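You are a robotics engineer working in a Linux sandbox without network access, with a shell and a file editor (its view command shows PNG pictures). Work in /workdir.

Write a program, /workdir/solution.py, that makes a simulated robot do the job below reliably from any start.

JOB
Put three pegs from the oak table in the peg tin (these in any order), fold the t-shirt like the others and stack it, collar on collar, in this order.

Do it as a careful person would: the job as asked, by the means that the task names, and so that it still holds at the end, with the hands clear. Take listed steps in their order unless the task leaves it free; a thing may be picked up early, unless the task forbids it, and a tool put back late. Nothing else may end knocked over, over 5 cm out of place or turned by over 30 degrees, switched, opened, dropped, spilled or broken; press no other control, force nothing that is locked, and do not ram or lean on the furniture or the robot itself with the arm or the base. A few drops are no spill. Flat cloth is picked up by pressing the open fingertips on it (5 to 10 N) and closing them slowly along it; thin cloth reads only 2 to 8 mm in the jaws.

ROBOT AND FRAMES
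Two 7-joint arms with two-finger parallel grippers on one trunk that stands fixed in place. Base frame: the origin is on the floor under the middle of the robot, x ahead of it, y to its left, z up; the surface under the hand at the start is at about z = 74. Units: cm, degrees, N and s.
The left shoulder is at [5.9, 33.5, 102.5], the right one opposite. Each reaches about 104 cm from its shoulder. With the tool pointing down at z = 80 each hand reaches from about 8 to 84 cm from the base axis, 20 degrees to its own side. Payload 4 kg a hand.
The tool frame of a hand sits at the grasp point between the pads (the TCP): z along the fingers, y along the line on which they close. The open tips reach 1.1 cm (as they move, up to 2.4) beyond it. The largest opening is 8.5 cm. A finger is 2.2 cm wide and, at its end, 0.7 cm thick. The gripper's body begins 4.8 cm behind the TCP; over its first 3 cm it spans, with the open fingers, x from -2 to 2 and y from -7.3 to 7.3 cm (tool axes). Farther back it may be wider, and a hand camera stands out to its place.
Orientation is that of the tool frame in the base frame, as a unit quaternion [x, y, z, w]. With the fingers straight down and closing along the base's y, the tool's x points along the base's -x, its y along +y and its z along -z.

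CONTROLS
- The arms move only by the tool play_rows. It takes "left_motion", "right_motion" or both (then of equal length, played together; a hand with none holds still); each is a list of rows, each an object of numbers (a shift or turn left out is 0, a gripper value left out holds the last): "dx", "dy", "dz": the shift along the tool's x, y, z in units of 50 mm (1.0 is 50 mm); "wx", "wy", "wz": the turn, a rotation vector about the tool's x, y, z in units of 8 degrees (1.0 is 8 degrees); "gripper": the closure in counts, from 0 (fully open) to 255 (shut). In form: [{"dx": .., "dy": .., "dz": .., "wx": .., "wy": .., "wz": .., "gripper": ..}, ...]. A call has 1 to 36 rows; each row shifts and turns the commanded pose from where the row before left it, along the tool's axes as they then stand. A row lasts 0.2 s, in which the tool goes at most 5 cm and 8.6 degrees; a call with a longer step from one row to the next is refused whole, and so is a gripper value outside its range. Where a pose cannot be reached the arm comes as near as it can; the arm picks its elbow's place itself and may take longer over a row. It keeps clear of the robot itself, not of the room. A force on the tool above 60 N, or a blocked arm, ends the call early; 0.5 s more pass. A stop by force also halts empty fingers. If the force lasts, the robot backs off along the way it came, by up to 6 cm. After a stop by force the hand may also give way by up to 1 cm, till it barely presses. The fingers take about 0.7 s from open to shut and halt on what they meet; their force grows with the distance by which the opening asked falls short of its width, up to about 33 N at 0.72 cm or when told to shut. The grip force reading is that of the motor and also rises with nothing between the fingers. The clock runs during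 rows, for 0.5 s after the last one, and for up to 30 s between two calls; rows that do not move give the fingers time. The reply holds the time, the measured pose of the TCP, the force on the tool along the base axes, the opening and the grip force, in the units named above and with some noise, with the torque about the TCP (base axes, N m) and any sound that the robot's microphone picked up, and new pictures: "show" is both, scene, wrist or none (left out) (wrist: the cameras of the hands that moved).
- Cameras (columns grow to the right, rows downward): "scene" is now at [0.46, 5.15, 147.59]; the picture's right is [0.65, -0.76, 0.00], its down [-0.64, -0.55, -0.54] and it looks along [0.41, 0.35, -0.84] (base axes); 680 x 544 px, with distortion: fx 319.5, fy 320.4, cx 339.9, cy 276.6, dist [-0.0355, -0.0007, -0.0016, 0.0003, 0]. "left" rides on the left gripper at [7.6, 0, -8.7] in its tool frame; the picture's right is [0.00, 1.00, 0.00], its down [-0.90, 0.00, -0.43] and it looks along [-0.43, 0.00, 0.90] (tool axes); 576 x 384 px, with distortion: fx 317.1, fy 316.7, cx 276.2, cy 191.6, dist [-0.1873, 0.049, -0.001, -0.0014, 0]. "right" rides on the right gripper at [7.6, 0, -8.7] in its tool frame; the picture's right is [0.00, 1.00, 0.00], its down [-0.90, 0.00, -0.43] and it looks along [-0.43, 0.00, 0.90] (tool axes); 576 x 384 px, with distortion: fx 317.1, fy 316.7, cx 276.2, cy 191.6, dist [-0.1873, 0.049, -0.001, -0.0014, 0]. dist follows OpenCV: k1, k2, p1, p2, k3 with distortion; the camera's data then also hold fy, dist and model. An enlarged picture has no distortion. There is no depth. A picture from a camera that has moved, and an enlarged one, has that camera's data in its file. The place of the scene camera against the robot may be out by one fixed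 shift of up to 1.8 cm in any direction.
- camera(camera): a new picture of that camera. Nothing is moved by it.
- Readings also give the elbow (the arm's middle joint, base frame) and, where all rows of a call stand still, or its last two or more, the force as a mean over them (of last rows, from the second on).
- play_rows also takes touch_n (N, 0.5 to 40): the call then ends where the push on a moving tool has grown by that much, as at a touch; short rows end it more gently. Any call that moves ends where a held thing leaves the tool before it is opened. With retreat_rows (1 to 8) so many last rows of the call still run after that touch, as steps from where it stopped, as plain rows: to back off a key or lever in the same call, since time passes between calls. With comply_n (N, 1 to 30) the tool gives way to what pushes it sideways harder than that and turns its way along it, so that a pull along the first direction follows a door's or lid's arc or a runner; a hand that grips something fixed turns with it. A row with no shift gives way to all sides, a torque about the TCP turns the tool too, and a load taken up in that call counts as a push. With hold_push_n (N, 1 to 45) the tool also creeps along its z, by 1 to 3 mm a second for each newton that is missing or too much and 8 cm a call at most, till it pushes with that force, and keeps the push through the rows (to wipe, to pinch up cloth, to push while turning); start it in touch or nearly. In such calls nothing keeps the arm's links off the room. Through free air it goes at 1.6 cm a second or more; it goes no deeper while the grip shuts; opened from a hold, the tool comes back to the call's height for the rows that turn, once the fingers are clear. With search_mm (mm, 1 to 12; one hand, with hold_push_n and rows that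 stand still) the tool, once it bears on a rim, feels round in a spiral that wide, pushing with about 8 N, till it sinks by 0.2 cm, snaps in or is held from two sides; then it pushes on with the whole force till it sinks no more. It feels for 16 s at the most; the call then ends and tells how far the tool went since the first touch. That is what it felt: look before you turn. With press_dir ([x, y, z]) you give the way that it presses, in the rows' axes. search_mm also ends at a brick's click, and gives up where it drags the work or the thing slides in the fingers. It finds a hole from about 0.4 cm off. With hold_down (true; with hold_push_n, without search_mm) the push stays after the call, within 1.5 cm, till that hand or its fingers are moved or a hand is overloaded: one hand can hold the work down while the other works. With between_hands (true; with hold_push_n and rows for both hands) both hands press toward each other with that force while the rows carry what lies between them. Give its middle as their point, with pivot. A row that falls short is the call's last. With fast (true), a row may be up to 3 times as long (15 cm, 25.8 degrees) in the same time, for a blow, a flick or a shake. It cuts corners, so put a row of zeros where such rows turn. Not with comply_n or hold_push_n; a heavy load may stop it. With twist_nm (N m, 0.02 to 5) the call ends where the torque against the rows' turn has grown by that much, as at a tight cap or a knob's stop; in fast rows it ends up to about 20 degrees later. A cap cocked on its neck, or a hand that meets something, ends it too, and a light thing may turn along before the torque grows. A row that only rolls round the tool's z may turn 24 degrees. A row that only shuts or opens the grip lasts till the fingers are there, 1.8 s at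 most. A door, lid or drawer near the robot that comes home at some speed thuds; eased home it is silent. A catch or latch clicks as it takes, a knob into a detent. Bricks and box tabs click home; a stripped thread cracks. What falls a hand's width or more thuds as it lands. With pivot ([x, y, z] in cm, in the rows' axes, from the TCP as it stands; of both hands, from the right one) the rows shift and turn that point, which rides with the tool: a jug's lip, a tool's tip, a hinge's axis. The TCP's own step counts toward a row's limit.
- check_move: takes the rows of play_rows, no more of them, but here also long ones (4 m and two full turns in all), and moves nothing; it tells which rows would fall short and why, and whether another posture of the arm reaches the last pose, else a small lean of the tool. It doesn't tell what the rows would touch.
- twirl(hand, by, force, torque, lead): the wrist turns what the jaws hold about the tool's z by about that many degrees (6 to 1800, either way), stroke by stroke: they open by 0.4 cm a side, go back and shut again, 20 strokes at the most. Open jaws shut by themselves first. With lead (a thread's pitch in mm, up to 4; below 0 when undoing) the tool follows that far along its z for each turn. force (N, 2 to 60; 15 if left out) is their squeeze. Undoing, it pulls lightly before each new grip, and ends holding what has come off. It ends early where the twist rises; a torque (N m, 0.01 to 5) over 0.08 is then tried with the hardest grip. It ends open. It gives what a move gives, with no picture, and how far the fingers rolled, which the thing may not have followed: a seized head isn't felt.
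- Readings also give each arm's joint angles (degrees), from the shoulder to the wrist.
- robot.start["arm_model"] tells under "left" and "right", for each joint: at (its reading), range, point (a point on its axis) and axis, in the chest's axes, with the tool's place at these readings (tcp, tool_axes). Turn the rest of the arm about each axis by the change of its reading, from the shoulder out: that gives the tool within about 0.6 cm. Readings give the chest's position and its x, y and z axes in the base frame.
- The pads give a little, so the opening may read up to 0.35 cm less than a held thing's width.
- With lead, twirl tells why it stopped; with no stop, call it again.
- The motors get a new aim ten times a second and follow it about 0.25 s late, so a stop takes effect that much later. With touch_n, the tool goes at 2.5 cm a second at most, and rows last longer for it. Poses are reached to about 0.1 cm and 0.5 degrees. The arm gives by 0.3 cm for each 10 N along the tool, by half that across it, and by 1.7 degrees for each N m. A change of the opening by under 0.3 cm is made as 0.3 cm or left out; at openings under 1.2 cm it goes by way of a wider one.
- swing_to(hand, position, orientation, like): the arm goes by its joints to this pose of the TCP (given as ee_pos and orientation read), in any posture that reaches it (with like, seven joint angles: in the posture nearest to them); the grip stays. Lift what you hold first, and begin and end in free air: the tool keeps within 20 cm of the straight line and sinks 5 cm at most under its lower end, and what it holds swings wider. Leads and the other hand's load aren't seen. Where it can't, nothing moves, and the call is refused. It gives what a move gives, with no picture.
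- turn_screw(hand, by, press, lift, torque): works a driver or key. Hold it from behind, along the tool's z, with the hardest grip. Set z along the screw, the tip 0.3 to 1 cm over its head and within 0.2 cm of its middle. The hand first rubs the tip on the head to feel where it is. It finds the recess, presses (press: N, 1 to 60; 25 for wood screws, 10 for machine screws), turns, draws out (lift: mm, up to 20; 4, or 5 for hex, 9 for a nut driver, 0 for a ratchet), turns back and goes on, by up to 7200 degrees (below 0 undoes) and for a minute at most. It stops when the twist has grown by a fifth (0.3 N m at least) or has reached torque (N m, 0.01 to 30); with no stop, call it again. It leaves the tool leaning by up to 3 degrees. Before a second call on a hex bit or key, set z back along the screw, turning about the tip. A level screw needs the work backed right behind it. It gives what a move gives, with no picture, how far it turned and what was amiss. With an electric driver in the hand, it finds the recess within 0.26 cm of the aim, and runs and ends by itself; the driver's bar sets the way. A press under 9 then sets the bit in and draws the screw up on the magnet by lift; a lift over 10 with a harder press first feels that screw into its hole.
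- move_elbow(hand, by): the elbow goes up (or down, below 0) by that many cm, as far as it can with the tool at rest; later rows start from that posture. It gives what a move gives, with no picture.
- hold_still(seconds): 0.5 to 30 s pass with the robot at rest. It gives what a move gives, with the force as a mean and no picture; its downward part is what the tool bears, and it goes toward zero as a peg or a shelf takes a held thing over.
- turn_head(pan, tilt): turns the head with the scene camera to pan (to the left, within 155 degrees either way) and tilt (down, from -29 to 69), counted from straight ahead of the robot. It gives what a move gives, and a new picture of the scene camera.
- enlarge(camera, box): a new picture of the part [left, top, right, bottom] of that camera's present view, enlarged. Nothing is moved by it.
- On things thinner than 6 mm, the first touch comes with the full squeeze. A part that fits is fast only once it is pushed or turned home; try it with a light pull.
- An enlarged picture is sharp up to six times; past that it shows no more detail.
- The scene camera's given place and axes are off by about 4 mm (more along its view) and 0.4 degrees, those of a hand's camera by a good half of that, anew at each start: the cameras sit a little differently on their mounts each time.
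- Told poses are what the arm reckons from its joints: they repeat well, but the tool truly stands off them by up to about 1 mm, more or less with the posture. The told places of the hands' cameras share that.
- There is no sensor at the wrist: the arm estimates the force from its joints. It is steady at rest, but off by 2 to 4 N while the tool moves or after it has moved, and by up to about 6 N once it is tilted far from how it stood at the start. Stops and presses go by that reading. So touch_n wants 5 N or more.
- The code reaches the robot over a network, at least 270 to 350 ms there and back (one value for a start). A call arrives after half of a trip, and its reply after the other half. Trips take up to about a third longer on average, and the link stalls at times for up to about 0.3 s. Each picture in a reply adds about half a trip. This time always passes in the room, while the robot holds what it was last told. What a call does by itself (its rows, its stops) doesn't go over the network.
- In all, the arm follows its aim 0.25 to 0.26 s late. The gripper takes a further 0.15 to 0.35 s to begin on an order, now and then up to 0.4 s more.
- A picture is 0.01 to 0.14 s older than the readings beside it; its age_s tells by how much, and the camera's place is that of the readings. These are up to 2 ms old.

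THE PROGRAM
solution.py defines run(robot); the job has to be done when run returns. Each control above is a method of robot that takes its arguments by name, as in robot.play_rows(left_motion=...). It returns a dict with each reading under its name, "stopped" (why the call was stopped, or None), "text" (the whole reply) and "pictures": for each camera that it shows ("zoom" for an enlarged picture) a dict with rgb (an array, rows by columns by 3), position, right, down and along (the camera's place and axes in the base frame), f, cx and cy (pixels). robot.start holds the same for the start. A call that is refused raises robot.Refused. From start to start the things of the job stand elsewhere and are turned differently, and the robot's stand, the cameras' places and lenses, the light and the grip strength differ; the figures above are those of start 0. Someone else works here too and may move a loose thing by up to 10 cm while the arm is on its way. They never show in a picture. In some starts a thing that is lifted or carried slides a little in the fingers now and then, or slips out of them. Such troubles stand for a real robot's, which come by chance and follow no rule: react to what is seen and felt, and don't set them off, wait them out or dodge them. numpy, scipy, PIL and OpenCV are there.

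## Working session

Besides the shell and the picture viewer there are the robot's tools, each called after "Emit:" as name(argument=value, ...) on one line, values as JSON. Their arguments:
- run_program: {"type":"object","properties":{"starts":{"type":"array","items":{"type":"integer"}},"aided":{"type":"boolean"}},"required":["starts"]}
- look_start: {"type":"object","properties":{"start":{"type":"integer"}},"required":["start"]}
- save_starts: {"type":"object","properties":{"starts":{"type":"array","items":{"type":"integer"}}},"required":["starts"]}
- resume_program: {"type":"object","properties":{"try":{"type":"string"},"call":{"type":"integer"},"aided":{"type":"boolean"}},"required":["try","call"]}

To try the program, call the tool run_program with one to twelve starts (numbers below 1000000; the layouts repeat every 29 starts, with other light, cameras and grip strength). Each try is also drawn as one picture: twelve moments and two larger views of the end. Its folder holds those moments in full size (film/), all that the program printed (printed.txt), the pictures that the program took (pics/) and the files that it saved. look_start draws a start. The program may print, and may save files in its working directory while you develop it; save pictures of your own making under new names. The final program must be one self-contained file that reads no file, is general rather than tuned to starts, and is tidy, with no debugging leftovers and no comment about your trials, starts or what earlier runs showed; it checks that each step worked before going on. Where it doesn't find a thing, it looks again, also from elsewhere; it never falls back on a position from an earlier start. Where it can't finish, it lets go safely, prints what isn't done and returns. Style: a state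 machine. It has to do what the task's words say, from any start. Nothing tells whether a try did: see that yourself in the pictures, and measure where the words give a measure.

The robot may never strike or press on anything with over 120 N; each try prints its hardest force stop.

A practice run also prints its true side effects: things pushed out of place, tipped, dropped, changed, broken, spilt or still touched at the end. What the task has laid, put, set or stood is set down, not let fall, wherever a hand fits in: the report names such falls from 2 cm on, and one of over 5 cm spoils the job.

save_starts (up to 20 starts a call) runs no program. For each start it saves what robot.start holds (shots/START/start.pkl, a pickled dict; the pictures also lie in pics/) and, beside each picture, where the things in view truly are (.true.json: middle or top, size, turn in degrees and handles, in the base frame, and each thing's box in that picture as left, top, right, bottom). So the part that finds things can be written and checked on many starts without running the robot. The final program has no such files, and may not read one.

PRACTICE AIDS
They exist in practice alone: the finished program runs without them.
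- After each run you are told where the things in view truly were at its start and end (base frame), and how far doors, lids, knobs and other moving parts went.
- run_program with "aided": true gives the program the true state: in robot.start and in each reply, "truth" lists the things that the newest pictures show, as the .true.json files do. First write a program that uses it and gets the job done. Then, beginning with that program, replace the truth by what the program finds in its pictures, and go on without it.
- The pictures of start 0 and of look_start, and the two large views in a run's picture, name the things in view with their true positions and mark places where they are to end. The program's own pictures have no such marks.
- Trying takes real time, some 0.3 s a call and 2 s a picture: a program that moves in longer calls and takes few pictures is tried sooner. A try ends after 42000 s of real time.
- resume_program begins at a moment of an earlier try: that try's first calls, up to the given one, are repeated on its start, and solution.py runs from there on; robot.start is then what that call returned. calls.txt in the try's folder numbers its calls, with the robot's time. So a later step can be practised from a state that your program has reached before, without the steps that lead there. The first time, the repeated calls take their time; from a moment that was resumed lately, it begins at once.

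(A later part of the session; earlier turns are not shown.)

```bash
cd /workdir; ls; ls src dev; wc -l src/*.py; cat dev/mk.sh; cat src/arms.py
```

```text
__pycache__
dev
old4
old5
old6
old7
pics
runs
shots
solution.py
src
start0
tmp
dev:
arms_old.py
balls.npy
balls.py
balls2.py
balls_all.npy
best.py
cache_looks.py
cal.py
cam.py
cloth.py
creases.py
data.py
dry.py
ends.py
exp2.py
fake.py
films.py
flare.py
folds.py
from_strip.py
grid.py
jit.py
kin.py
lab4.py
lay.py
lg.sh
lib0.py
load.py
mc.py
mk.sh
mont.py
only_survey.py
packet.py
packet2.py
pinches.py
rec1.py
rec2.py
rec3.py
rec4.py
replay.py
rig.py
seq.py
seq2.py
short.py
show.py
state36.py
sub.py
t_below.py
t_cal.py
t_cal2.py
t_col.py
t_face.py
t_peg.py
t_pile.py
t_pose.py
t_scene.py
t_shirt.py
t_table.py
t_table2.py
t_tin.py
t_tip.py
t_tip2.py
t_top.py
t_trap.py
tops.py
trace.py
trace0.py

src:
arms.py
job.py
plan.py
scene.py
shirt.py
view.py
  312 src/arms.py
  506 src/job.py
  240 src/plan.py
  190 src/scene.py
  106 src/shirt.py
  109 src/view.py
 1463 total
#!/bin/bash
# mk.sh OUT [trace]
cd /workdir; cat src/arms.py src/view.py src/scene.py src/shirt.py src/plan.py src/job.py > $1
[ -n "$2" ] && cat dev/trace.py >> $1
exit 0
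"""Put three pegs in the peg tin, then fold the t-shirt and stack it on the pile."""
from collections import namedtuple
from contextlib import suppress
from functools import partial
from itertools import product

import cv2
import numpy as np
from scipy import ndimage, optimize
from scipy.spatial.transform import Rotation

HANDS = ("left", "right")
SIDE = {"left": 1, "right": -1}
SHOULDER = {hand: np.array([6.0, 33.0 * SIDE[hand], 102.5]) for hand in HANDS}
UPPER_ARM, FOREARM, HAND_LENGTH = 42.1, 31.4, 33.35
FINGER = 2.4  # from the TCP to the ends of the shut fingers
TABLE = 74.0
UP = np.array([0.0, 0.0, 1.0])


class Trouble(Exception):
    """A step did not go as it should."""


class OutOfSight(Trouble):
    """A thing is not in the head's picture."""


# ---------------------------------------------------------------- geometry

def dot(first, second):
    return np.einsum("...i,...i->...", first, second)


def length(vector):
    return np.sqrt(dot(vector, vector))


def unit(vector):
    return vector / (length(vector)[..., None] + 1e-9)


def heading(degrees):
    return np.stack([np.cos(np.radians(degrees)), np.sin(np.radians(degrees))], axis=-1)


def bearing(vector):
    return np.degrees(np.arctan2(vector[..., 1], vector[..., 0]))


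def wrap(degrees, period=360.0):
    return (degrees + period / 2) % period - period / 2


def across(vector):
    """The vector turned a quarter turn to the left."""
    return np.stack([-vector[..., 1], vector[..., 0]], axis=-1)


def with_z(xy, z):
    return np.stack(np.broadcast_arrays(xy[..., 0], xy[..., 1], z), axis=-1)


def above(xy, height):
    """The point at a height over the table."""
    return with_z(xy, TABLE + height)


def grid(*ranges):
    """Every combination of the ranges' values, one flat array for each range."""
    return [values.ravel() for values in np.meshgrid(*ranges, indexing="ij")]


def straight(points):
    """The ends of the straight line through a row of points, and the most by which a point misses it."""
    shares = np.linspace(0, 1, len(points))
    slope, start = np.polyfit(shares, points, 1)
    return start, start + slope, length(points - start - shares[:, None] * slope).max()


def over(value, easy, limit):
    """A cost that is zero as far as `easy`, one at `limit` and steep beyond it."""
    share = np.maximum((value - easy) / (limit - easy), 0)
    return np.minimum(share, 1) ** 3 + 30 * np.maximum(share - 1, 0)


# ---------------------------------------------------------------- postures

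# The fingertips' place, the way the fingers point, and the bearing of the camera's side of the hand.
Posture = namedtuple("Posture", "tip pointing yaw cost opening", defaults=(0.0, None))


def aim(direction, lean):
    """Straight down, leant toward a bearing."""
    return with_z(heading(direction) * np.sin(np.radians(lean))[..., None], -np.cos(np.radians(lean)))


def camera_side(pointing, yaw):
    level = with_z(heading(yaw), 0.0)
    return unit(level - pointing * dot(level, pointing)[..., None])


def tool_axes(posture):
    side = camera_side(posture.pointing, posture.yaw)
    return Rotation.from_matrix(np.column_stack([side, np.cross(posture.pointing, side), posture.pointing]))


def outward(hand, tip):
    return bearing(tip[..., :2] - SHOULDER[hand][:2])


def arm_joints(hand, tip, pointing):
    """The elbow, held upright, and the wrist."""
    wrist = tip - HAND_LENGTH * pointing
    span, along = length(wrist - SHOULDER[hand])[..., None], unit(wrist - SHOULDER[hand])
    out = np.minimum((span ** 2 + UPPER_ARM ** 2 - FOREARM ** 2) / (2 * span), UPPER_ARM)
    return SHOULDER[hand] + along * out + unit(UP - along * along[..., 2:]) * np.sqrt(UPPER_ARM ** 2 - out ** 2), wrist


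def effort(hand, tip, pointing, yaw, other=None):
    """How near a posture comes to the arm's limits, to the table and to the other hand's fingertips."""
    elbow, wrist = arm_joints(hand, tip, pointing)
    reach, forearm = wrist - SHOULDER[hand], unit(wrist - elbow)
    span, swing = length(reach), bearing(reach)
    camera = tip + 7.6 * camera_side(pointing, yaw) - 11.1 * pointing
    out = unit(reach[..., :2])
    slopes = [np.degrees(np.arctan2(dot(link[..., :2], out), -link[..., 2])) for link in (forearm, pointing)]
    lean = np.degrees(np.arccos(-pointing[..., 2]))
    cost = (over(span, 60, 71.5) + over(span, 38, 31) + over(-SIDE[hand] * swing, 55, 82)
            + over(dot(forearm, pointing), 0.1, -0.3) + over(slopes[0] - slopes[1], 30, -25)
            + over(abs(yaw - swing), 100, 160) + over(lean - 4 * (tip[..., 2] - TABLE), 22, 53)
            + over(camera[..., 2] - TABLE, 9, 6))
    if other is not None:
        apart = (other - tip)[..., :2]
        room = np.maximum(length(apart) / 2, length(apart) - 11)
        for point, radius, margin in ((camera, 3, 3), (tip - 12 * pointing, 4.5, 2), (wrist, 5, 7)):
            cost = cost + over(room - radius - dot((point - tip)[..., :2], unit(apart)), margin, 0.3)
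    return cost


def cheapest(tip, pointings, yaws, costs):
    """The best of the postures that lie along the last axis of the costs."""
    pick = costs.argmin(axis=-1)[..., None]
    pointing = np.take_along_axis(np.broadcast_to(pointings, costs.shape + (3,)), pick[..., None], -2)[..., 0, :]
    return Posture(tip, pointing, np.take_along_axis(np.broadcast_to(yaws, costs.shape), pick, -1)[..., 0], costs.min(axis=-1))


def roll(pointing, yaw):
    """How much the fingers lean toward the camera's side, which twists pinched cloth in its own plane."""
    return dot(pointing[..., :2], heading(yaw))


def hold_posture(hand, tip, yaw, other=None, wish=None, keep_roll=None):
    """The easiest posture with a given yaw; if they can, the fingers point as `wish` does and keep a roll."""
    swerves, leans = grid(np.arange(-150.0, 181, 30), np.array([0.0, 8, 16, 24, 32, 39, 46, 52, 59, 67, 75, 82, 88]))
    useful = np.where(leans == 0, swerves == 0, (leans < 35) | (abs(swerves) < 70))
    yaw, out = np.asarray(yaw)[..., None], outward(hand, tip)[..., None]
    pointings = aim(out + swerves[useful], leans[useful])
    costs = effort(hand, tip[..., None, :], pointings, yaw, None if other is None else other[..., None, :])
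    costs += 0.3 * length(pointings - aim(out, 18)) ** 2 if wish is None else length(pointings - wish[..., None, :]) ** 2
    if keep_roll is not None:
        costs += 5 * (roll(pointings, yaw) - keep_roll) ** 2
    return cheapest(tip, pointings, yaw, costs)


def pinch_posture(hand, tip, ridge, skew, other=None, steep=80, flips=(0.0, 180.0)):
    """The easiest posture with level fingertips that pinch up a ridge along a bearing, give or take `skew`, or twice that if need be.

    A lean of `steep` costs one; `flips` are the ends of the ridge that the camera may face.
    """
    skews, flips, leans = grid(np.array([-2, -1.4, -0.9, -0.45, 0, 0.45, 0.9, 1.4, 2]), np.array(flips), np.array([-22.0, -15, -7, 0, 9, 17, 24, 30, 36, 42, 48]))
    out = outward(hand, tip)[..., None]
    yaws = out + wrap(np.asarray(ridge)[..., None] + flips + skews * skew - out)
    pointings = aim(yaws, leans)
    costs = effort(hand, tip[..., None, :], pointings, yaws, None if other is None else other[..., None, :])
    costs += 0.4 * skews ** 2 + (leans / steep) ** 2 + 0.1 * ((yaws - out) / 90) ** 2
    return cheapest(tip, pointings, yaws, costs)


def crowding(postures):
    """How near the arms come to each other."""
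    if len(postures) < 2:
        return 0.0
    points = []
    for hand, posture in postures.items():
        elbow, wrist = arm_joints(hand, posture.tip, posture.pointing)
        links = ((SHOULDER[hand], elbow), (elbow, wrist), (wrist, posture.tip - 9 * posture.pointing))
        points.append(np.stack([a + (b - a) * share for a, b in links for share in (0, 0.25, 0.5, 0.75)], axis=-2))
    return over(length(points[0][..., None, :] - points[1][..., None, :, :]).min(axis=(-1, -2)), 22, 12.5)


def total(postures):
    return sum(posture.cost for posture in postures.values()) + crowding(postures)


# ---------------------------------------------------------------- arms

class Arms:
    """Moves the hands through postures and keeps the newest readings."""

    def __init__(self, robot):
        self.robot = robot
        self.now = dict(robot.start)

    def call(self, control, **arguments):
        try:
            reply = getattr(self.robot, control)(**arguments)
        except self.robot.Refused as refusal:
            raise Trouble(f"{control} was refused: {refusal}") from refusal
        self.now.update(reply)
        return reply

    def axes(self, hand):
        return Rotation.from_quat(self.now[hand + "_orientation"])

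    def tip(self, hand):
        return self.now[hand + "_ee_pos"] + self.axes(hand).apply(FINGER * UP)

    def posture(self, hand):
        _, closing, pointing = self.axes(hand).as_matrix().T
        out = outward(hand, self.tip(hand))
        return Posture(self.tip(hand), pointing, out + wrap(bearing(closing) + 90 - out))

    def opening(self, hand):
        return self.now[hand + "_opening"]

    def rows(self, stations, pace):
        """Rows that take the hands from station to station in step with each other."""
        poses = {hand: (self.tip(hand), self.axes(hand)) for hand in stations[0]}
        rows = {hand: [] for hand in poses}
        for station in stations:
            legs, count = {}, 1
            for hand, (tip, axes) in poses.items():
                shift, turn = station[hand].tip - tip, (axes.inv() * tool_axes(station[hand])).as_rotvec()
                far = length(shift) + FINGER * length(turn[:2])
                count = max(count, int(np.ceil(max(far / 4.9 / pace, np.degrees(length(turn)) / 8.4 / max(pace, 1)))))
                legs[hand] = shift, turn
            for hand, (shift, turn) in legs.items():
                step = Rotation.from_rotvec(turn / count)
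                for _ in range(count):
                    tip, axes = poses[hand]
                    poses[hand] = tip + shift / count, axes * step
                    along = axes.inv().apply(shift / count) + FINGER * (UP - step.apply(UP))
                    row = dict(zip(("dx", "dy", "dz", "wx", "wy", "wz"), [*along / 5, *np.degrees(turn) / count / 8]))
                    if station[hand].opening is not None:
                        row["gripper"] = closure(station[hand].opening)
                    rows[hand].append({name: float(value) for name, value in row.items()})
        return rows

    def move(self, stations, pace=1.0, **options):
        """Play the stations, each a posture for every moving hand. Tells whether a touch ended the move."""
        rows = self.rows(stations, pace)
        if pace > 1:
            options["fast"] = True
        for first in range(0, len(next(iter(rows.values()))), 36):
            reply = self.call("play_rows", **{hand + "_motion": rows[hand][first:first + 36] for hand in rows}, **options)
            if reply["stopped"] and "touch_n" in options and "left the tool" not in reply["stopped"]:
                return True
            if reply["stopped"] or "out of reach" in reply["text"]:
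                raise Trouble(reply["stopped"] or "a hand fell short")
        return False

    def grip(self, hands, opening):
        self.call("play_rows", **{hand + "_motion": [{"gripper": closure(opening)}] for hand in hands})

    def arcs(self, goals, opening=None):
        """Stations that take the hands round their shoulders to the goals' places and yaws."""
        stations = [{} for _ in range(4)]
        for hand, goal in goals.items():
            start, end = (np.array([outward(hand, p.tip), length((p.tip - SHOULDER[hand])[:2]), p.tip[2], p.yaw])
                          for p in (self.posture(hand), goal))
            for index, station in enumerate(stations, 1):
                angle, radius, z, yaw = start + (end - start) * index / len(stations)
                tip = with_z(SHOULDER[hand][:2] + radius * heading(angle), z)
                others = [other.tip for name, other in goals.items() if name != hand and index == len(stations)]
                station[hand] = hold_posture(hand, tip, yaw, *others)._replace(opening=opening)
        return stations

    @staticmethod
    def parking(hand):
        tip = above(SHOULDER[hand][:2] + 46 * heading(72.0 * SIDE[hand]), 30)
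        return hold_posture(hand, tip, outward(hand, tip))

    def parked(self, hand):
        return length(self.tip(hand) - self.parking(hand).tip) < 2

    def reset(self, hand):
        """Swing to the parking place with the elbow upright."""
        goal = self.parking(hand)
        self.call("swing_to", hand=hand, position=(goal.tip - FINGER * goal.pointing).tolist(),
                  orientation=tool_axes(goal).as_quat().tolist(), like=[-72, 21, 0, 77, 0, 82, 0])

    def park(self):
        """Raise the hands and take them out to the sides, clear of the head's view."""
        away = {hand: self.posture(hand) for hand in HANDS if not self.parked(hand)}
        if away:
            tips = {hand: with_z(now.tip, max(now.tip[2], TABLE + 15)) for hand, now in away.items()}
            with suppress(Trouble):
                self.move([{hand: hold_posture(hand, tips[hand], now.yaw, partner(tips, hand)) for hand, now in away.items()}], 1.5)
                self.move(self.arcs({hand: self.parking(hand) for hand in away}), 1.5)
        for hand in sorted(HANDS, key=lambda name: -SIDE[name] * self.tip(name)[1]):
            if not self.parked(hand) or max(abs(self.now[hand + "_joint angles"][joint]) for joint in (2, 4)) > 30:
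                self.reset(hand)


def closure(opening):
    return float(255 * (1 - opening / 8.5))


def partner(places, hand):
    """The other hand's place, if it has one."""
    return next((place for name, place in places.items() if name != hand), None)
```

```bash
cd /workdir; cat src/job.py
```

```text
# ---------------------------------------------------------------- the job

TWO_LAYERS, FOUR_LAYERS = 0.2, 0.52  # the least that the jaws read with so many layers of the cloth in them
PUSH, ARM_STIFFNESS = 7.0, 33.0
MOST_STEPS, MOST_PINCHES = 70, 30
# A corner of the pattern: where it is pinched, a place out beyond it, and how far from there it is still that corner.
Corner = namedtuple("Corner", "pinch beyond leeway")
HEM = {side: Corner(np.array([1.7, 15.6 * side]), np.array([-3, 20.3 * side]), 7) for side in (1, -1)}
SLEEVE = {side: Corner(np.array([36.5, 24 * side]), np.array([39.5, 30.5 * side]), 18) for side in (1, -1)}
# The pairs of corners to hang the shirt by, each with a cost: the hem tends to roll up, the shoulders to flop over.
EDGES = ((SLEEVE[1], HEM[1], 0), (SLEEVE[-1], HEM[-1], 0), (HEM[1], HEM[-1], 2), (SLEEVE[1], SLEEVE[-1], 4))


def raised(postures, height):
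    """The postures drawn back till the lowest corners of the fingertips are at a height."""
    return {hand: p._replace(tip=p.tip + p.pointing * (height + 1.1 * length(p.pointing[:2])) / p.pointing[2]) for hand, p in postures.items()}


def shortfall(opening):
    """How much less far the fingers reach at an opening than when they are nearly shut."""
    return np.interp(opening, [4, 5, 6, 7, 8.5], [0, 0.15, 0.35, 0.62, 1.15])


class Job(Arms):
    """A state machine: each state is a method that does one step, or checks the last, and returns the next state."""

    def __init__(self, robot):
        super().__init__(robot)
        self.head = self.scene = self.table = self.tin = self.pile = self.room = None
        self.correction = np.zeros(3)
        self.pegs_in, self.peg_searches, self.not_pegs, self.hidden_pegs = 0, 0, [], []
        self.holding, self.last_lay, self.second_side, self.target = (), None, None, None
        self.pinches = self.misses = self.pairs = self.hangs = self.tin_misses = 0
        self.stacked = False

    def run(self):
        state, troubles = self.survey, 0
        for _ in range(MOST_STEPS):
            if state is None or troubles > 6 or self.pinches >= MOST_PINCHES and state != self.check_stack:
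                break
            try:
                state, troubles = state(), 0
            except Trouble as trouble:
                print(f"{state.__name__}: {trouble}")
                state, troubles = self.recover(state, trouble), troubles + 1
        with suppress(Trouble):
            self.park()
        if self.pegs_in < 3:
            print(f"Not done: only {self.pegs_in} of the three pegs are in the tin.")
        if not self.stacked:
            print("Not done: the t-shirt is not folded neatly on the pile.")

    # ---- looking

    def zoom(self, points, margin):
        pixels = View(self.head, self.correction).pixels(points)
        size = self.head["rgb"].shape[1::-1]
        box = np.clip([pixels.min(axis=0) - margin, pixels.max(axis=0) + margin], 0, size)
        return View(self.call("enlarge", camera="scene", box=box.round().astype(int).ravel().tolist())["pictures"]["zoom"], self.correction)

    def turn_head(self, place):
        tilt = np.degrees(np.arctan2(73, length(place) - 10))
        self.head = self.call("turn_head", pan=float(bearing(place)), tilt=float(tilt))["pictures"]["scene"]

    def look(self):
        """Take the hands out of the way and see how everything lies now."""
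        self.park()
        self.scene = Scene(self.zoom(above(rectangle(self.table, 0.0, TABLE_SIZE), 0), 12), self.table)
        self.note_tin(self.scene.tin())
        self.pile = self.scene.pile(self.pile) or self.pile
        if self.tin is None or self.pile is None:
            raise OutOfSight("the tin or the pile is not in sight")
        self.room = make_room(self.scene.top, self.pile, self.tin)

    def note_tin(self, tin):
        """Keep the tin's new place, with its ends named as before."""
        if tin is not None:
            self.tin = tin if self.tin is None else Place(tin.centre, self.tin.angle + wrap(tin.angle - self.tin.angle, 180))

    def shirt(self, height):
        self.look()
        loose = pieces(self.scene.white & (depth(self.scene.covered(self.pile, PILE_SIZE + 2, PILE_HEIGHT)) < -1), 100)
        if not loose:
            raise OutOfSight("no loose shirt is in sight")
        return Shirt(self.scene, loose[0], height, self.room.hands < 1.5)

    def wrist_view(self, hand):
        return View(self.call("camera", camera=hand)["pictures"][hand])

    def look_down(self, place, height):
        """Take a hand's camera over a place. Tells which hand that is."""
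        ways = {hand: outward(hand, place) for hand in HANDS}
        postures = {hand: hold_posture(hand, above(place - 0.35 * height * heading(way), height), way, wish=aim(way, 24)) for hand, way in ways.items()}
        hand = min(HANDS, key=lambda name: postures[name].cost + length(place - SHOULDER[name][:2]) / 50)
        self.park()
        self.move(self.arcs({hand: postures[hand]}, 8.5) + [{hand: postures[hand]}], 1.5)
        return hand

    def survey(self):
        """Find the table, and turn the head to it."""
        for hand in HANDS:
            self.reset(hand)
        for pan in (0.0, 25.0, -25.0):
            self.turn_head(60 * heading(pan))
            self.turn_head(find_table(View(self.head)))
            self.table = find_table(View(self.head))
            scene = Scene(View(self.head), self.table)
            if scene.tin() and scene.pile():
                break
        self.look()
        return self.calibrate

    def calibrate(self):
        """Find where the head's camera truly is from where it sees the fingertips."""
        eye, places = self.scene.view.position, PLAN[::8, ::8][depth(self.scene.bare())[::8, ::8] > 6.5]
        tips = eye + (above(places, 0) - eye) * (1 - 15 / (eye[2] - TABLE))
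        unclear = [peg.centre for peg in self.visible_pegs()] + [self.scene.view.behind(self.tip(hand)) for hand in HANDS]
        goals = {}
        for hand in HANDS:
            ways = bearing(places) - 80 * SIDE[hand]
            costs = effort(hand, tips, aim(ways, 30), ways) + length(places - self.table - [0, 30 * SIDE[hand]]) / 20
            costs += sum(over(length(places - place), 15, 11) for place in unclear)
            best = np.argmin(costs + sum(over(length(tips - goal.tip), 35, 22) for goal in goals.values()))
            goals[hand] = Posture(tips[best], aim(ways[best], 30), ways[best])
        self.move(self.arcs(goals, 0.0) + [goals], 1.5)
        rays = [fingertip_ray(self.zoom(self.tip(hand)[None], 56), self.tip(hand), self.axes(hand)) for hand in HANDS]
        sideways = np.concatenate([np.eye(3) - np.outer(ray, ray) for ray in rays] + [0.05 * np.eye(3)])
        misses = np.concatenate([sideways[3 * index:][:3] @ (self.tip(hand) - eye) for index, hand in enumerate(HANDS)] + [np.zeros(3)])
        shift = np.linalg.lstsq(sideways, misses, rcond=None)[0]
        if length(shift) > 3.4 or length(sideways @ shift - misses) > 0.55:
            raise Trouble("the fingertips were not seen where they could be")
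        self.correction = self.correction + shift
        self.table = find_table(View(self.head, self.correction))
        return self.move_peg

    # ---- pegs

    def visible_pegs(self):
        found = find_pegs(self.scene.view, self.scene.bare(), 0.11)
        return [peg for peg in found if sum(length(peg.centre - place) < 3 for place in self.not_pegs) < 2]

    def slot(self):
        return Place(self.tin.centre + (-2.1, 2.1, 0)[self.pegs_in] * heading(self.tin.angle + 90), self.tin.angle)

    def peg_goal(self, peg):
        """The tin or, where no one hand reaches both, a place on the way at which the other hand takes the peg over."""
        if carry_cost(peg_carries(peg, self.slot(), 28)) < OUT_OF_REACH:
            return self.slot(), True
        places = PLAN[::20, ::20][depth(self.scene.bare())[::20, ::20] > 7]
        index, angles = grid(np.arange(len(places)), np.arange(0.0, 180, 30))
        stops = Place(places[index], angles)
        best = np.argmin(carry_cost(peg_carries(peg, stops, 50)) + carry_cost(peg_carries(stops, self.slot(), 28)))
        return Place(stops.centre[best], angles[best]), False

    def pegs_below(self, hand, place):
        """The pegs that a hand's camera shows near a place."""
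        view = self.wrist_view(hand)
        return find_pegs(view, (self.scene.bare() | Scene(view, self.table).bare()) & (length(PLAN - place) < 14), 0.18)

    def move_peg(self):
        self.look()
        pegs, self.hidden_pegs = self.hidden_pegs + self.visible_pegs(), []
        if self.pegs_in == 3 or not pegs and self.peg_searches >= 2:
            return self.unfold
        if not pegs:
            return self.search_pegs
        goal, home = self.peg_goal(pegs[0])
        hand, pick, put = best_carry(peg_carries(pegs[0], goal, 28 if home else 50))
        self.move(self.arcs({hand: pick._replace(tip=pick.tip + 15 * UP)}, 5.0), 1.5)
        near = [peg for peg in self.pegs_below(hand, pegs[0].centre) if length(peg.centre - pegs[0].centre) < 3]
        if not near:
            self.not_pegs.append(pegs[0].centre)
            raise Trouble("the hand's camera shows no peg there")
        _, pick, put = best_carry({hand: peg_carries(near[0], goal, 28 if home else 50)[hand]})
        there = self.way(hand, pick, put)
        self.take_peg(hand, pick)
        try:
            self.move(there)
            self.put_peg(hand, self.over_tin(hand, put) if home else put)
        except Trouble:
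            if self.opening(hand) > 0.7:
                self.move(self.way(hand, self.posture(hand), pick))
                self.put_peg(hand, pick)
            raise
        self.pegs_in += home
        return self.move_peg

    def way(self, hand, start, end):
        cloth = np.any([np.zeros_like(self.scene.top), *pieces(self.scene.white, 60)], axis=0)
        heap = cloth & ~self.scene.covered(self.pile, PILE_SIZE + 4, PILE_HEIGHT)
        heights = np.maximum(np.interp(depth(heap), [-7, -3, 3], [5.5, 9, 16]), 8.5 * (depth(cloth | self.scene.tin_mask) > -8))
        return peg_way(hand, start, end, np.minimum(depth(self.scene.top) + 1, -depth(cloth)), heights)

    def take_peg(self, hand, pick):
        down = pick._replace(tip=pick.tip + 1.1 * length(pick.pointing[:2]) * UP)
        self.move([{hand: down._replace(tip=down.tip + rise * UP)} for rise in (7, 2.5)])
        if self.move([{hand: down}], 0.2, touch_n=12) and self.tip(hand)[2] > down.tip[2] + 0.6:
            raise Trouble("a finger came down on something")
        self.grip([hand], 0)
        if not 0.7 < self.opening(hand) < 2.3:
            self.let_go([hand])
            raise Trouble("the jaws missed the peg")

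    def over_tin(self, hand, put):
        """The posture over the peg's place in the tin, as the hand's camera finds it or, failing that twice, the head's."""
        for _ in range(3):
            before, tin = self.slot(), tin_below(self.wrist_view(hand), self.tin)
            if tin is None:
                break
            self.note_tin(tin)
            yaw = put.yaw + self.tin.angle - before.angle
            put = Posture(above(self.slot().centre, 0), Rotation.from_euler("z", yaw - put.yaw, degrees=True).apply(put.pointing), yaw)
            if length(self.slot().centre - before.centre) < 2.5:
                return put
            self.move([{hand: put._replace(tip=above(put.tip, 9))}])
        self.tin_misses += 1
        if self.tin_misses < 2:
            raise Trouble("the tin is not under the hand")
        return put

    def put_peg(self, hand, put):
        self.move([{hand: put._replace(tip=above(put.tip, height))} for height in (7.5, 6)])
        self.move([{hand: put._replace(tip=above(put.tip, -0.2))}], 0.15, touch_n=7)
        if self.opening(hand) < 0.7 or self.tip(hand)[2] > TABLE + 4.2:
            raise Trouble("the peg did not come down in its place")
        self.grip([hand], 2.6)
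        self.move([{hand: put._replace(tip=above(put.tip, 8))}])

    def search_pegs(self):
        """Look with a hand's camera at the places that the heap, the pile and the tin hide from the head."""
        self.peg_searches += 1
        for thing in [*pieces(self.scene.white, 100), self.scene.tin_mask]:
            for place in sorted(PLAN[thing], key=length)[-1:]:
                self.hidden_pegs = self.pegs_below(self.look_down(place, 22), place)[:1]
                if self.hidden_pegs:
                    self.peg_searches -= 1
                    return self.move_peg
        return self.move_peg

    # ---- handling cloth

    def pinch(self, grip, thickness, opening=PINCH_OPENING, least=TWO_LAYERS, tries=2):
        """Take the cloth at a grip's places. A hand whose jaws then read less than `least` tries again."""
        self.pinches += 1
        self.move(self.arcs({hand: p._replace(tip=p.tip + 15 * UP) for hand, p in grip.postures.items()}, opening), 1.5)
        self.move([raised(grip.postures, 6), raised(grip.postures, thickness)])
        weak = grip.postures
        for attempt in range(tries):
            self.press(weak, opening)
            self.shut(weak, opening, attempt > 0)
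            weak = {hand: posture for hand, posture in weak.items() if self.opening(hand) < least}
            if not weak:
                self.holding, self.misses, self.last_lay = tuple(grip.postures), 0, None
                return
            self.move([{hand: p._replace(opening=opening) for hand, p in raised(weak, rise).items()} for rise in (0.3, 0.5, 0.7, 0.9, thickness)])
        self.let_go(tuple(grip.postures))
        self.misses += 1
        raise Trouble("a pinch took too little cloth")

    def press(self, postures, opening):
        """Press the open fingertips on the cloth."""
        free = {hand: self.now[hand + "_contact_force"][2] for hand in postures}
        self.move([raised(postures, -shortfall(opening))], 0.15)
        for _ in range(3):
            lacks = {hand: PUSH - (self.now[hand + "_contact_force"][2] - free[hand]) for hand in postures}
            if all(-8 < lack < 3.5 for lack in lacks.values()):
                break
            self.call("play_rows", **{hand + "_motion": [{"dz": lack / ARM_STIFFNESS / 5}] for hand, lack in lacks.items()})

    def shut(self, hands, opening, patient):
        """Close the fingertips slowly along the cloth, and rise as they grow longer. Rows that do not stir wait for the fingers."""
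        step, stir, waits = (1.0, 0.0, 0) if patient else (0.67, 0.02, 3)
        widths = np.maximum(opening - step * np.arange(1, opening / step + 1 + waits), 0)
        rises = shortfall(np.minimum(widths + 2.5 * step, opening)) - shortfall(np.minimum(widths + 1.5 * step, opening))
        rows = [{"gripper": closure(width), "dz": -rise / 5, "dx": stir * (-1) ** index} for index, (width, rise) in enumerate(zip(widths, rises))]
        self.call("play_rows", **{hand + "_motion": rows for hand in hands})

    def let_go(self, hands, stations=()):
        """Follow the stations, open the fingers at the last and back them out."""
        last = stations[-1] if stations else {hand: self.posture(hand) for hand in hands}
        out = [{hand: p._replace(tip=p.tip - back * p.pointing + rise * UP, opening=RELEASE_OPENING) for hand, p in last.items()}
               for back, rise in ((0, 0.1), (0, 0.2), (0, 0.3), (0, 0.4), (3.5, 0.4), (4, 4.5))]
        self.move([*stations, *out])
        self.holding = ()

    def hang_and_lay(self, plan, taut=0.0):
        """Lift the pinched cloth till it hangs, part the hands till it is taut or `taut` long, and lay it down."""
        grip, up, down = plan.grip, plan.stops[:-3], plan.stops[-3:]
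        self.move([station(grip, *stop) for stop in up], 1.5)
        if taut > grip.span + 1:
            felt = self.move([station(grip._replace(span=taut), *up[-1])], 0.3, touch_n=5)
            grip = grip._replace(span=length(self.tip("left") - self.tip("right")) - 1.0 * felt)
        self.lay(plan._replace(grip=grip, stops=down))

    def lay(self, plan):
        """Take the pinched cloth along a planned way, and let go at its end."""
        grip, stops = plan.grip, plan.stops
        stations = [station(grip, *stop) for stop in stops[:-2]] + [station(grip, *stop, trailing(plan.back)) for stop in stops[-2:]]
        for hand, posture in stations[-1].items():
            lowest = abs(tool_axes(posture).as_matrix()[2, :2]) @ [1.1, RELEASE_OPENING / 2 + 0.7]
            stations[-1][hand] = posture._replace(tip=posture.tip + max(lowest - 0.6, 0) * UP)
        try:
            self.let_go(self.holding, stations)
        except Trouble:
            if max(length(self.tip(hand) - posture.tip) for hand, posture in stations[-1].items()) > 8:
                raise
            self.let_go(self.holding, stations[-1:])
        self.last_lay = plan

    def hold_at(self, shirt, end, margin=1.9):
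        """Where to pinch the cloth by a place on its edge: farther in after each miss."""
        return shirt.inside(end, margin + 0.7 * self.misses)

    # ---- spreading the shirt

    def unfold(self):
        """Choose the next move toward a shirt that lies flat with its front up and one side folded under."""
        shirt = self.shirt(0.4)
        if self.pegs_in < 3 and self.visible_pegs():
            return self.move_peg
        if shirt.place and self.hangs < 6:
            if shirt.face_up and self.fold_first_side(shirt):
                return self.fold_second_side
            if self.lay_by_edge(shirt):
                return self.unfold
        self.hangs = 0
        if self.last_lay is None or self.pairs >= 4 or self.misses > 1 or not self.lay_by_pair(shirt):
            self.lay_by_end(shirt)
        return self.unfold

    def lay_by_end(self, shirt):
        """Hang the shirt from one end: what hangs lowest is then a corner."""
        reachable = (grips(self.hold_at(shirt, end), shirt.centre, 45, [(hand,) for hand in HANDS]) for end in shirt.ends())
        plan = cheapest_plan(plan_cone(grip, self.room) for grip in next(filter(None, reachable), []))
        if plan is None:
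            raise Trouble("the shirt is out of reach")
        self.pinch(plan.grip, 1.6)
        self.hang_and_lay(plan)
        self.pairs = 0

    def lay_by_pair(self, shirt):
        """Hang the shirt between an end that was held and the one that hung lowest. Tells whether it could."""
        back, aside, one_hand = heading(self.last_lay.back), heading(self.last_lay.stops[-1][1]), len(self.last_lay.grip.postures) == 1
        for way in (0,) if one_hand else (1, -1) if self.pairs == 1 else (-1, 1):
            held = shirt.extreme(way * aside - 0.6 * back)
            lowest = shirt.ring[length(shirt.ring - held).argmax()] if one_hand else shirt.extreme(back)
            options = grips(self.hold_at(shirt, held), self.hold_at(shirt, lowest), 45) if length(held - lowest) > 24 else []
            plan = cheapest_plan(plan_pair(grip._replace(span=grip.span + 4), self.room) for grip in options)
            if plan:
                self.pinch(plan.grip, 1.8)
                self.hang_and_lay(plan._replace(grip=plan.grip._replace(span=plan.grip.span - 5)), plan.grip.span + 6)
                self.pairs += 1
                return True
        return False

    def lay_by_edge(self, shirt):
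        """Hang the shirt by two neighbouring corners and lay it out front up. Tells whether it could."""
        options = []
        for *corners, cost in EDGES:
            ends = np.array([corner.pinch for corner in corners])
            first, second = places = np.array([self.hold_at(shirt, end, 1.6) for end in shirt.at([corner.beyond for corner in corners])])
            cost += 2 * over(length(places - shirt.at(ends)) / [corner.leeway for corner in corners], 0.4, 1).sum()
            if self.last_lay and length(places.mean(axis=0) - self.last_lay.stops[-1][0]) < 8:
                cost += 2
            trail = np.sign(dot(across(first - second), shirt.centre - first)) * (1 if shirt.face_up else -1)
            options += [(cost, grip, ends, trail) for grip in grips(first, second, 45) if cost < 12 and grip.span > 24]
        best, taut = None, 0
        for cost, grip, ends, trail in sorted(options, key=lambda option: option[0] + total(option[1].postures)):
            if best is None or cost + total(grip.postures) + 1.5 < best.cost:
                plan = plan_edge(grip, self.room, self.pile, ends, trail)
                if best is None or plan.cost + cost < best.cost:
                    best, taut = plan._replace(cost=plan.cost + cost), length(ends[0] - ends[1]) + 1.5
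        if best:
            self.pinch(best.grip, 1.4)
            self.hang_and_lay(best, taut)
            self.hangs += 1
        return best is not None

    # ---- folding

    def fold_grips(self, shoulder, hem):
        """The grips on a fold line, a little in from its ends."""
        inward = unit(shoulder - hem) * (1 + 0.3 * self.misses)
        return grips(shoulder - 2.3 * inward, hem + 1.9 * inward, 25)

    def fold_first_side(self, shirt):
        """Fold one side under, and lay the shirt where the rest can be done. Tells whether it could."""
        lines = {side: shirt.fold_line(side) for side in (1, -1)}
        plans = [(plan_first_side(grip, self.room, self.pile, side), side) for side, line in lines.items() if line for grip in self.fold_grips(*line)]
        plan, side = min(plans, key=lambda option: option[0].cost, default=(None, 0))
        if plan is None or plan.cost > min(7 + 2.5 * self.hangs, 14.5):
            return False
        self.pinch(plan.grip, 1.2)
        self.hang_and_lay(plan, length(np.subtract(*fold_pinches(side))) + 2.5)
        self.hangs, self.second_side = self.hangs + 1, -side
        return True

    def folded_edges(self, shirt):
        """Where the cloth's two long edges lie, station by station from the hem to the shoulder."""
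        middle, angle, _ = self.last_lay.stops[-1]
        line = placed(np.linspace([-18, 0], [17, 0], 15), middle + 9 * heading(self.last_lay.back), angle)
        if sample(shirt.field, line).min() < 1:
            raise Trouble("the shirt does not lie where it was laid")
        return np.array([shirt.crossing(point, heading(self.last_lay.back)) for point in line]).transpose(1, 0, 2)

    def fold_second_side(self):
        shirt, inward = self.shirt(1.0), heading(self.last_lay.back)
        crease, far_side = self.folded_edges(shirt)
        hem, shoulder, crooked = straight(crease)
        even = shirt.place and shirt.face_up and shirt.fold_line(self.second_side)
        if crooked > 1.8 or np.ptp(length(far_side - crease)[:7]) > 2.5 or not even:
            raise Trouble("the first side fold is not straight, or the rest is not flat")
        shoulder, hem = (end + (FOLD_WIDTH / 2 + FOLD_LINE) * inward for end in (shoulder, hem))
        along = unit(shoulder - hem)
        uneven = dot(even[0] - shoulder, across(along)) * dot(across(along), inward)
        if abs(uneven) > 2.4:
            raise Trouble(f"the collar would lie {abs(uneven):.1f} cm from the middle")
        hem, shoulder = shirt.crossing((shoulder + hem) / 2 + np.clip(0.6 * uneven, -1, 1) * inward, along)
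        plan = cheapest_plan(tuck(grip._replace(span=grip.span + 1), bearing(along) + 90 * np.sign(dot(across(along), -inward)))
                             for grip in self.fold_grips(shoulder, hem))
        if plan is None:
            raise Trouble("the second side is out of reach")
        self.pinch(plan.grip, 1.2)
        self.lay(plan)
        return self.fold_onto_pile

    def fold_onto_pile(self):
        shirt = self.shirt(1.2)
        edges = self.folded_edges(shirt)
        hem, shoulder, crooked = straight(edges.mean(axis=0))
        widths, along = length(edges[0] - edges[1]), unit(shoulder - hem)
        if crooked > 1.5 or abs(np.median(widths) - FOLD_WIDTH) > 1.5 or widths.max() > FOLD_WIDTH + 2.7:
            raise Trouble(f"the strip is {widths.min():.1f} to {widths.max():.1f} cm wide")
        ends = shirt.crossing((hem + shoulder) / 2, along)[0], shirt.extreme(along)
        sides = shirt.crossing(hem + (dot(np.mean(ends, axis=0) - hem, along) - 0.4) * along, across(along))
        self.target = self.pile_from_above().pile_below(self.pile) or self.pile
        self.park()
        plan = cheapest_plan(stack(stack_grip(sides.mean(axis=0), bearing(along), self.target, flips), self.target)
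                             for flips in product(([0.0], [180.0]), repeat=2))
        if total(plan.grip.postures) > 2 * OUT_OF_REACH:
            raise Trouble("the strip is out of reach")
        self.pinch(plan.grip, 2.2, WIDE_OPENING, FOUR_LAYERS, 4)
        self.lay(plan)
        return self.check_stack

    def pile_from_above(self):
        """What a hand's camera shows over the pile, without the rows of the picture that hold the fingers."""
        hand = self.look_down(self.pile.centre, 35)
        view = self.wrist_view(hand)
        view.rgb[int(view.pixels(self.tip(hand))[1]) - 10:] = 0
        return Scene(view, self.table)

    def check_stack(self):
        """See that the shirt keeps to the pile's edges and to its size. If it does not, it is folded anew."""
        overhangs = self.pile_from_above().overhangs(self.target)
        self.stacked = overhangs.max() < 2.0 and overhangs.sum(axis=0).max() < 2.5
        if self.stacked:
            return None
        print(f"The shirt stands out past the pile by {overhangs.max():.1f} cm.")
        return self.take_off_pile if self.pinches < MOST_PINCHES - 12 else None

    def take_off_pile(self):
        """Take the shirt from the top of the pile, and lay it out on the table again."""
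        options = grips(self.pile.centre, self.pile.centre + heading(self.pile.angle), 45, [(hand,) for hand in HANDS])
        plan = cheapest_plan(plan_cone(grip, self.room) for grip in options)
        if plan is None:
            raise Trouble("the pile is out of reach")
        on_top = {hand: p._replace(tip=above(p.tip, PILE_HEIGHT + 0.6)) for hand, p in plan.grip.postures.items()}
        self.pinch(plan.grip._replace(postures=on_top), 2.5)
        self.hang_and_lay(plan._replace(stops=[(*plan.stops[0][:2], 30), *plan.stops[1:]]))
        self.target, self.pairs, self.hangs = None, 0, 0
        return self.unfold

    # ---- troubles

    def recover(self, state, trouble):
        """Put down what the hands still hold, and choose the state to go on from."""
        if isinstance(trouble, OutOfSight):
            return self.take_off_pile if self.target else self.survey
        if not self.holding:
            return state if 0 < self.misses < 3 or state not in (self.fold_second_side, self.fold_onto_pile) else self.unfold
        self.pairs = self.hangs = 0
        with suppress(Trouble):
            self.lay_by_one_hand()
        if self.holding:
            self.grip(self.holding, RELEASE_OPENING)
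            self.holding = ()
        return self.unfold

    def lay_by_one_hand(self):
        """Lay the hanging shirt out with the hand that holds it best, once the other one is out of the way."""
        hand = max(self.holding, key=lambda name: (self.opening(name) > 0.08, name == "left"))
        if self.opening(hand) < 0.08 or self.tip(hand)[2] < TABLE + 8:
            return
        for other in set(self.holding) - {hand}:
            self.grip([other], RELEASE_OPENING)
            self.move(self.arcs({other: self.parking(other)}), 1.5)
        now, self.holding = self.posture(hand), (hand,)
        plan = plan_cone(Grip({hand: now}, now.tip[:2], now.yaw, 0.0), self.room)
        self.hang_and_lay(plan._replace(stops=plan.stops[1:]))


def run(robot):
    Job(robot).run()
```

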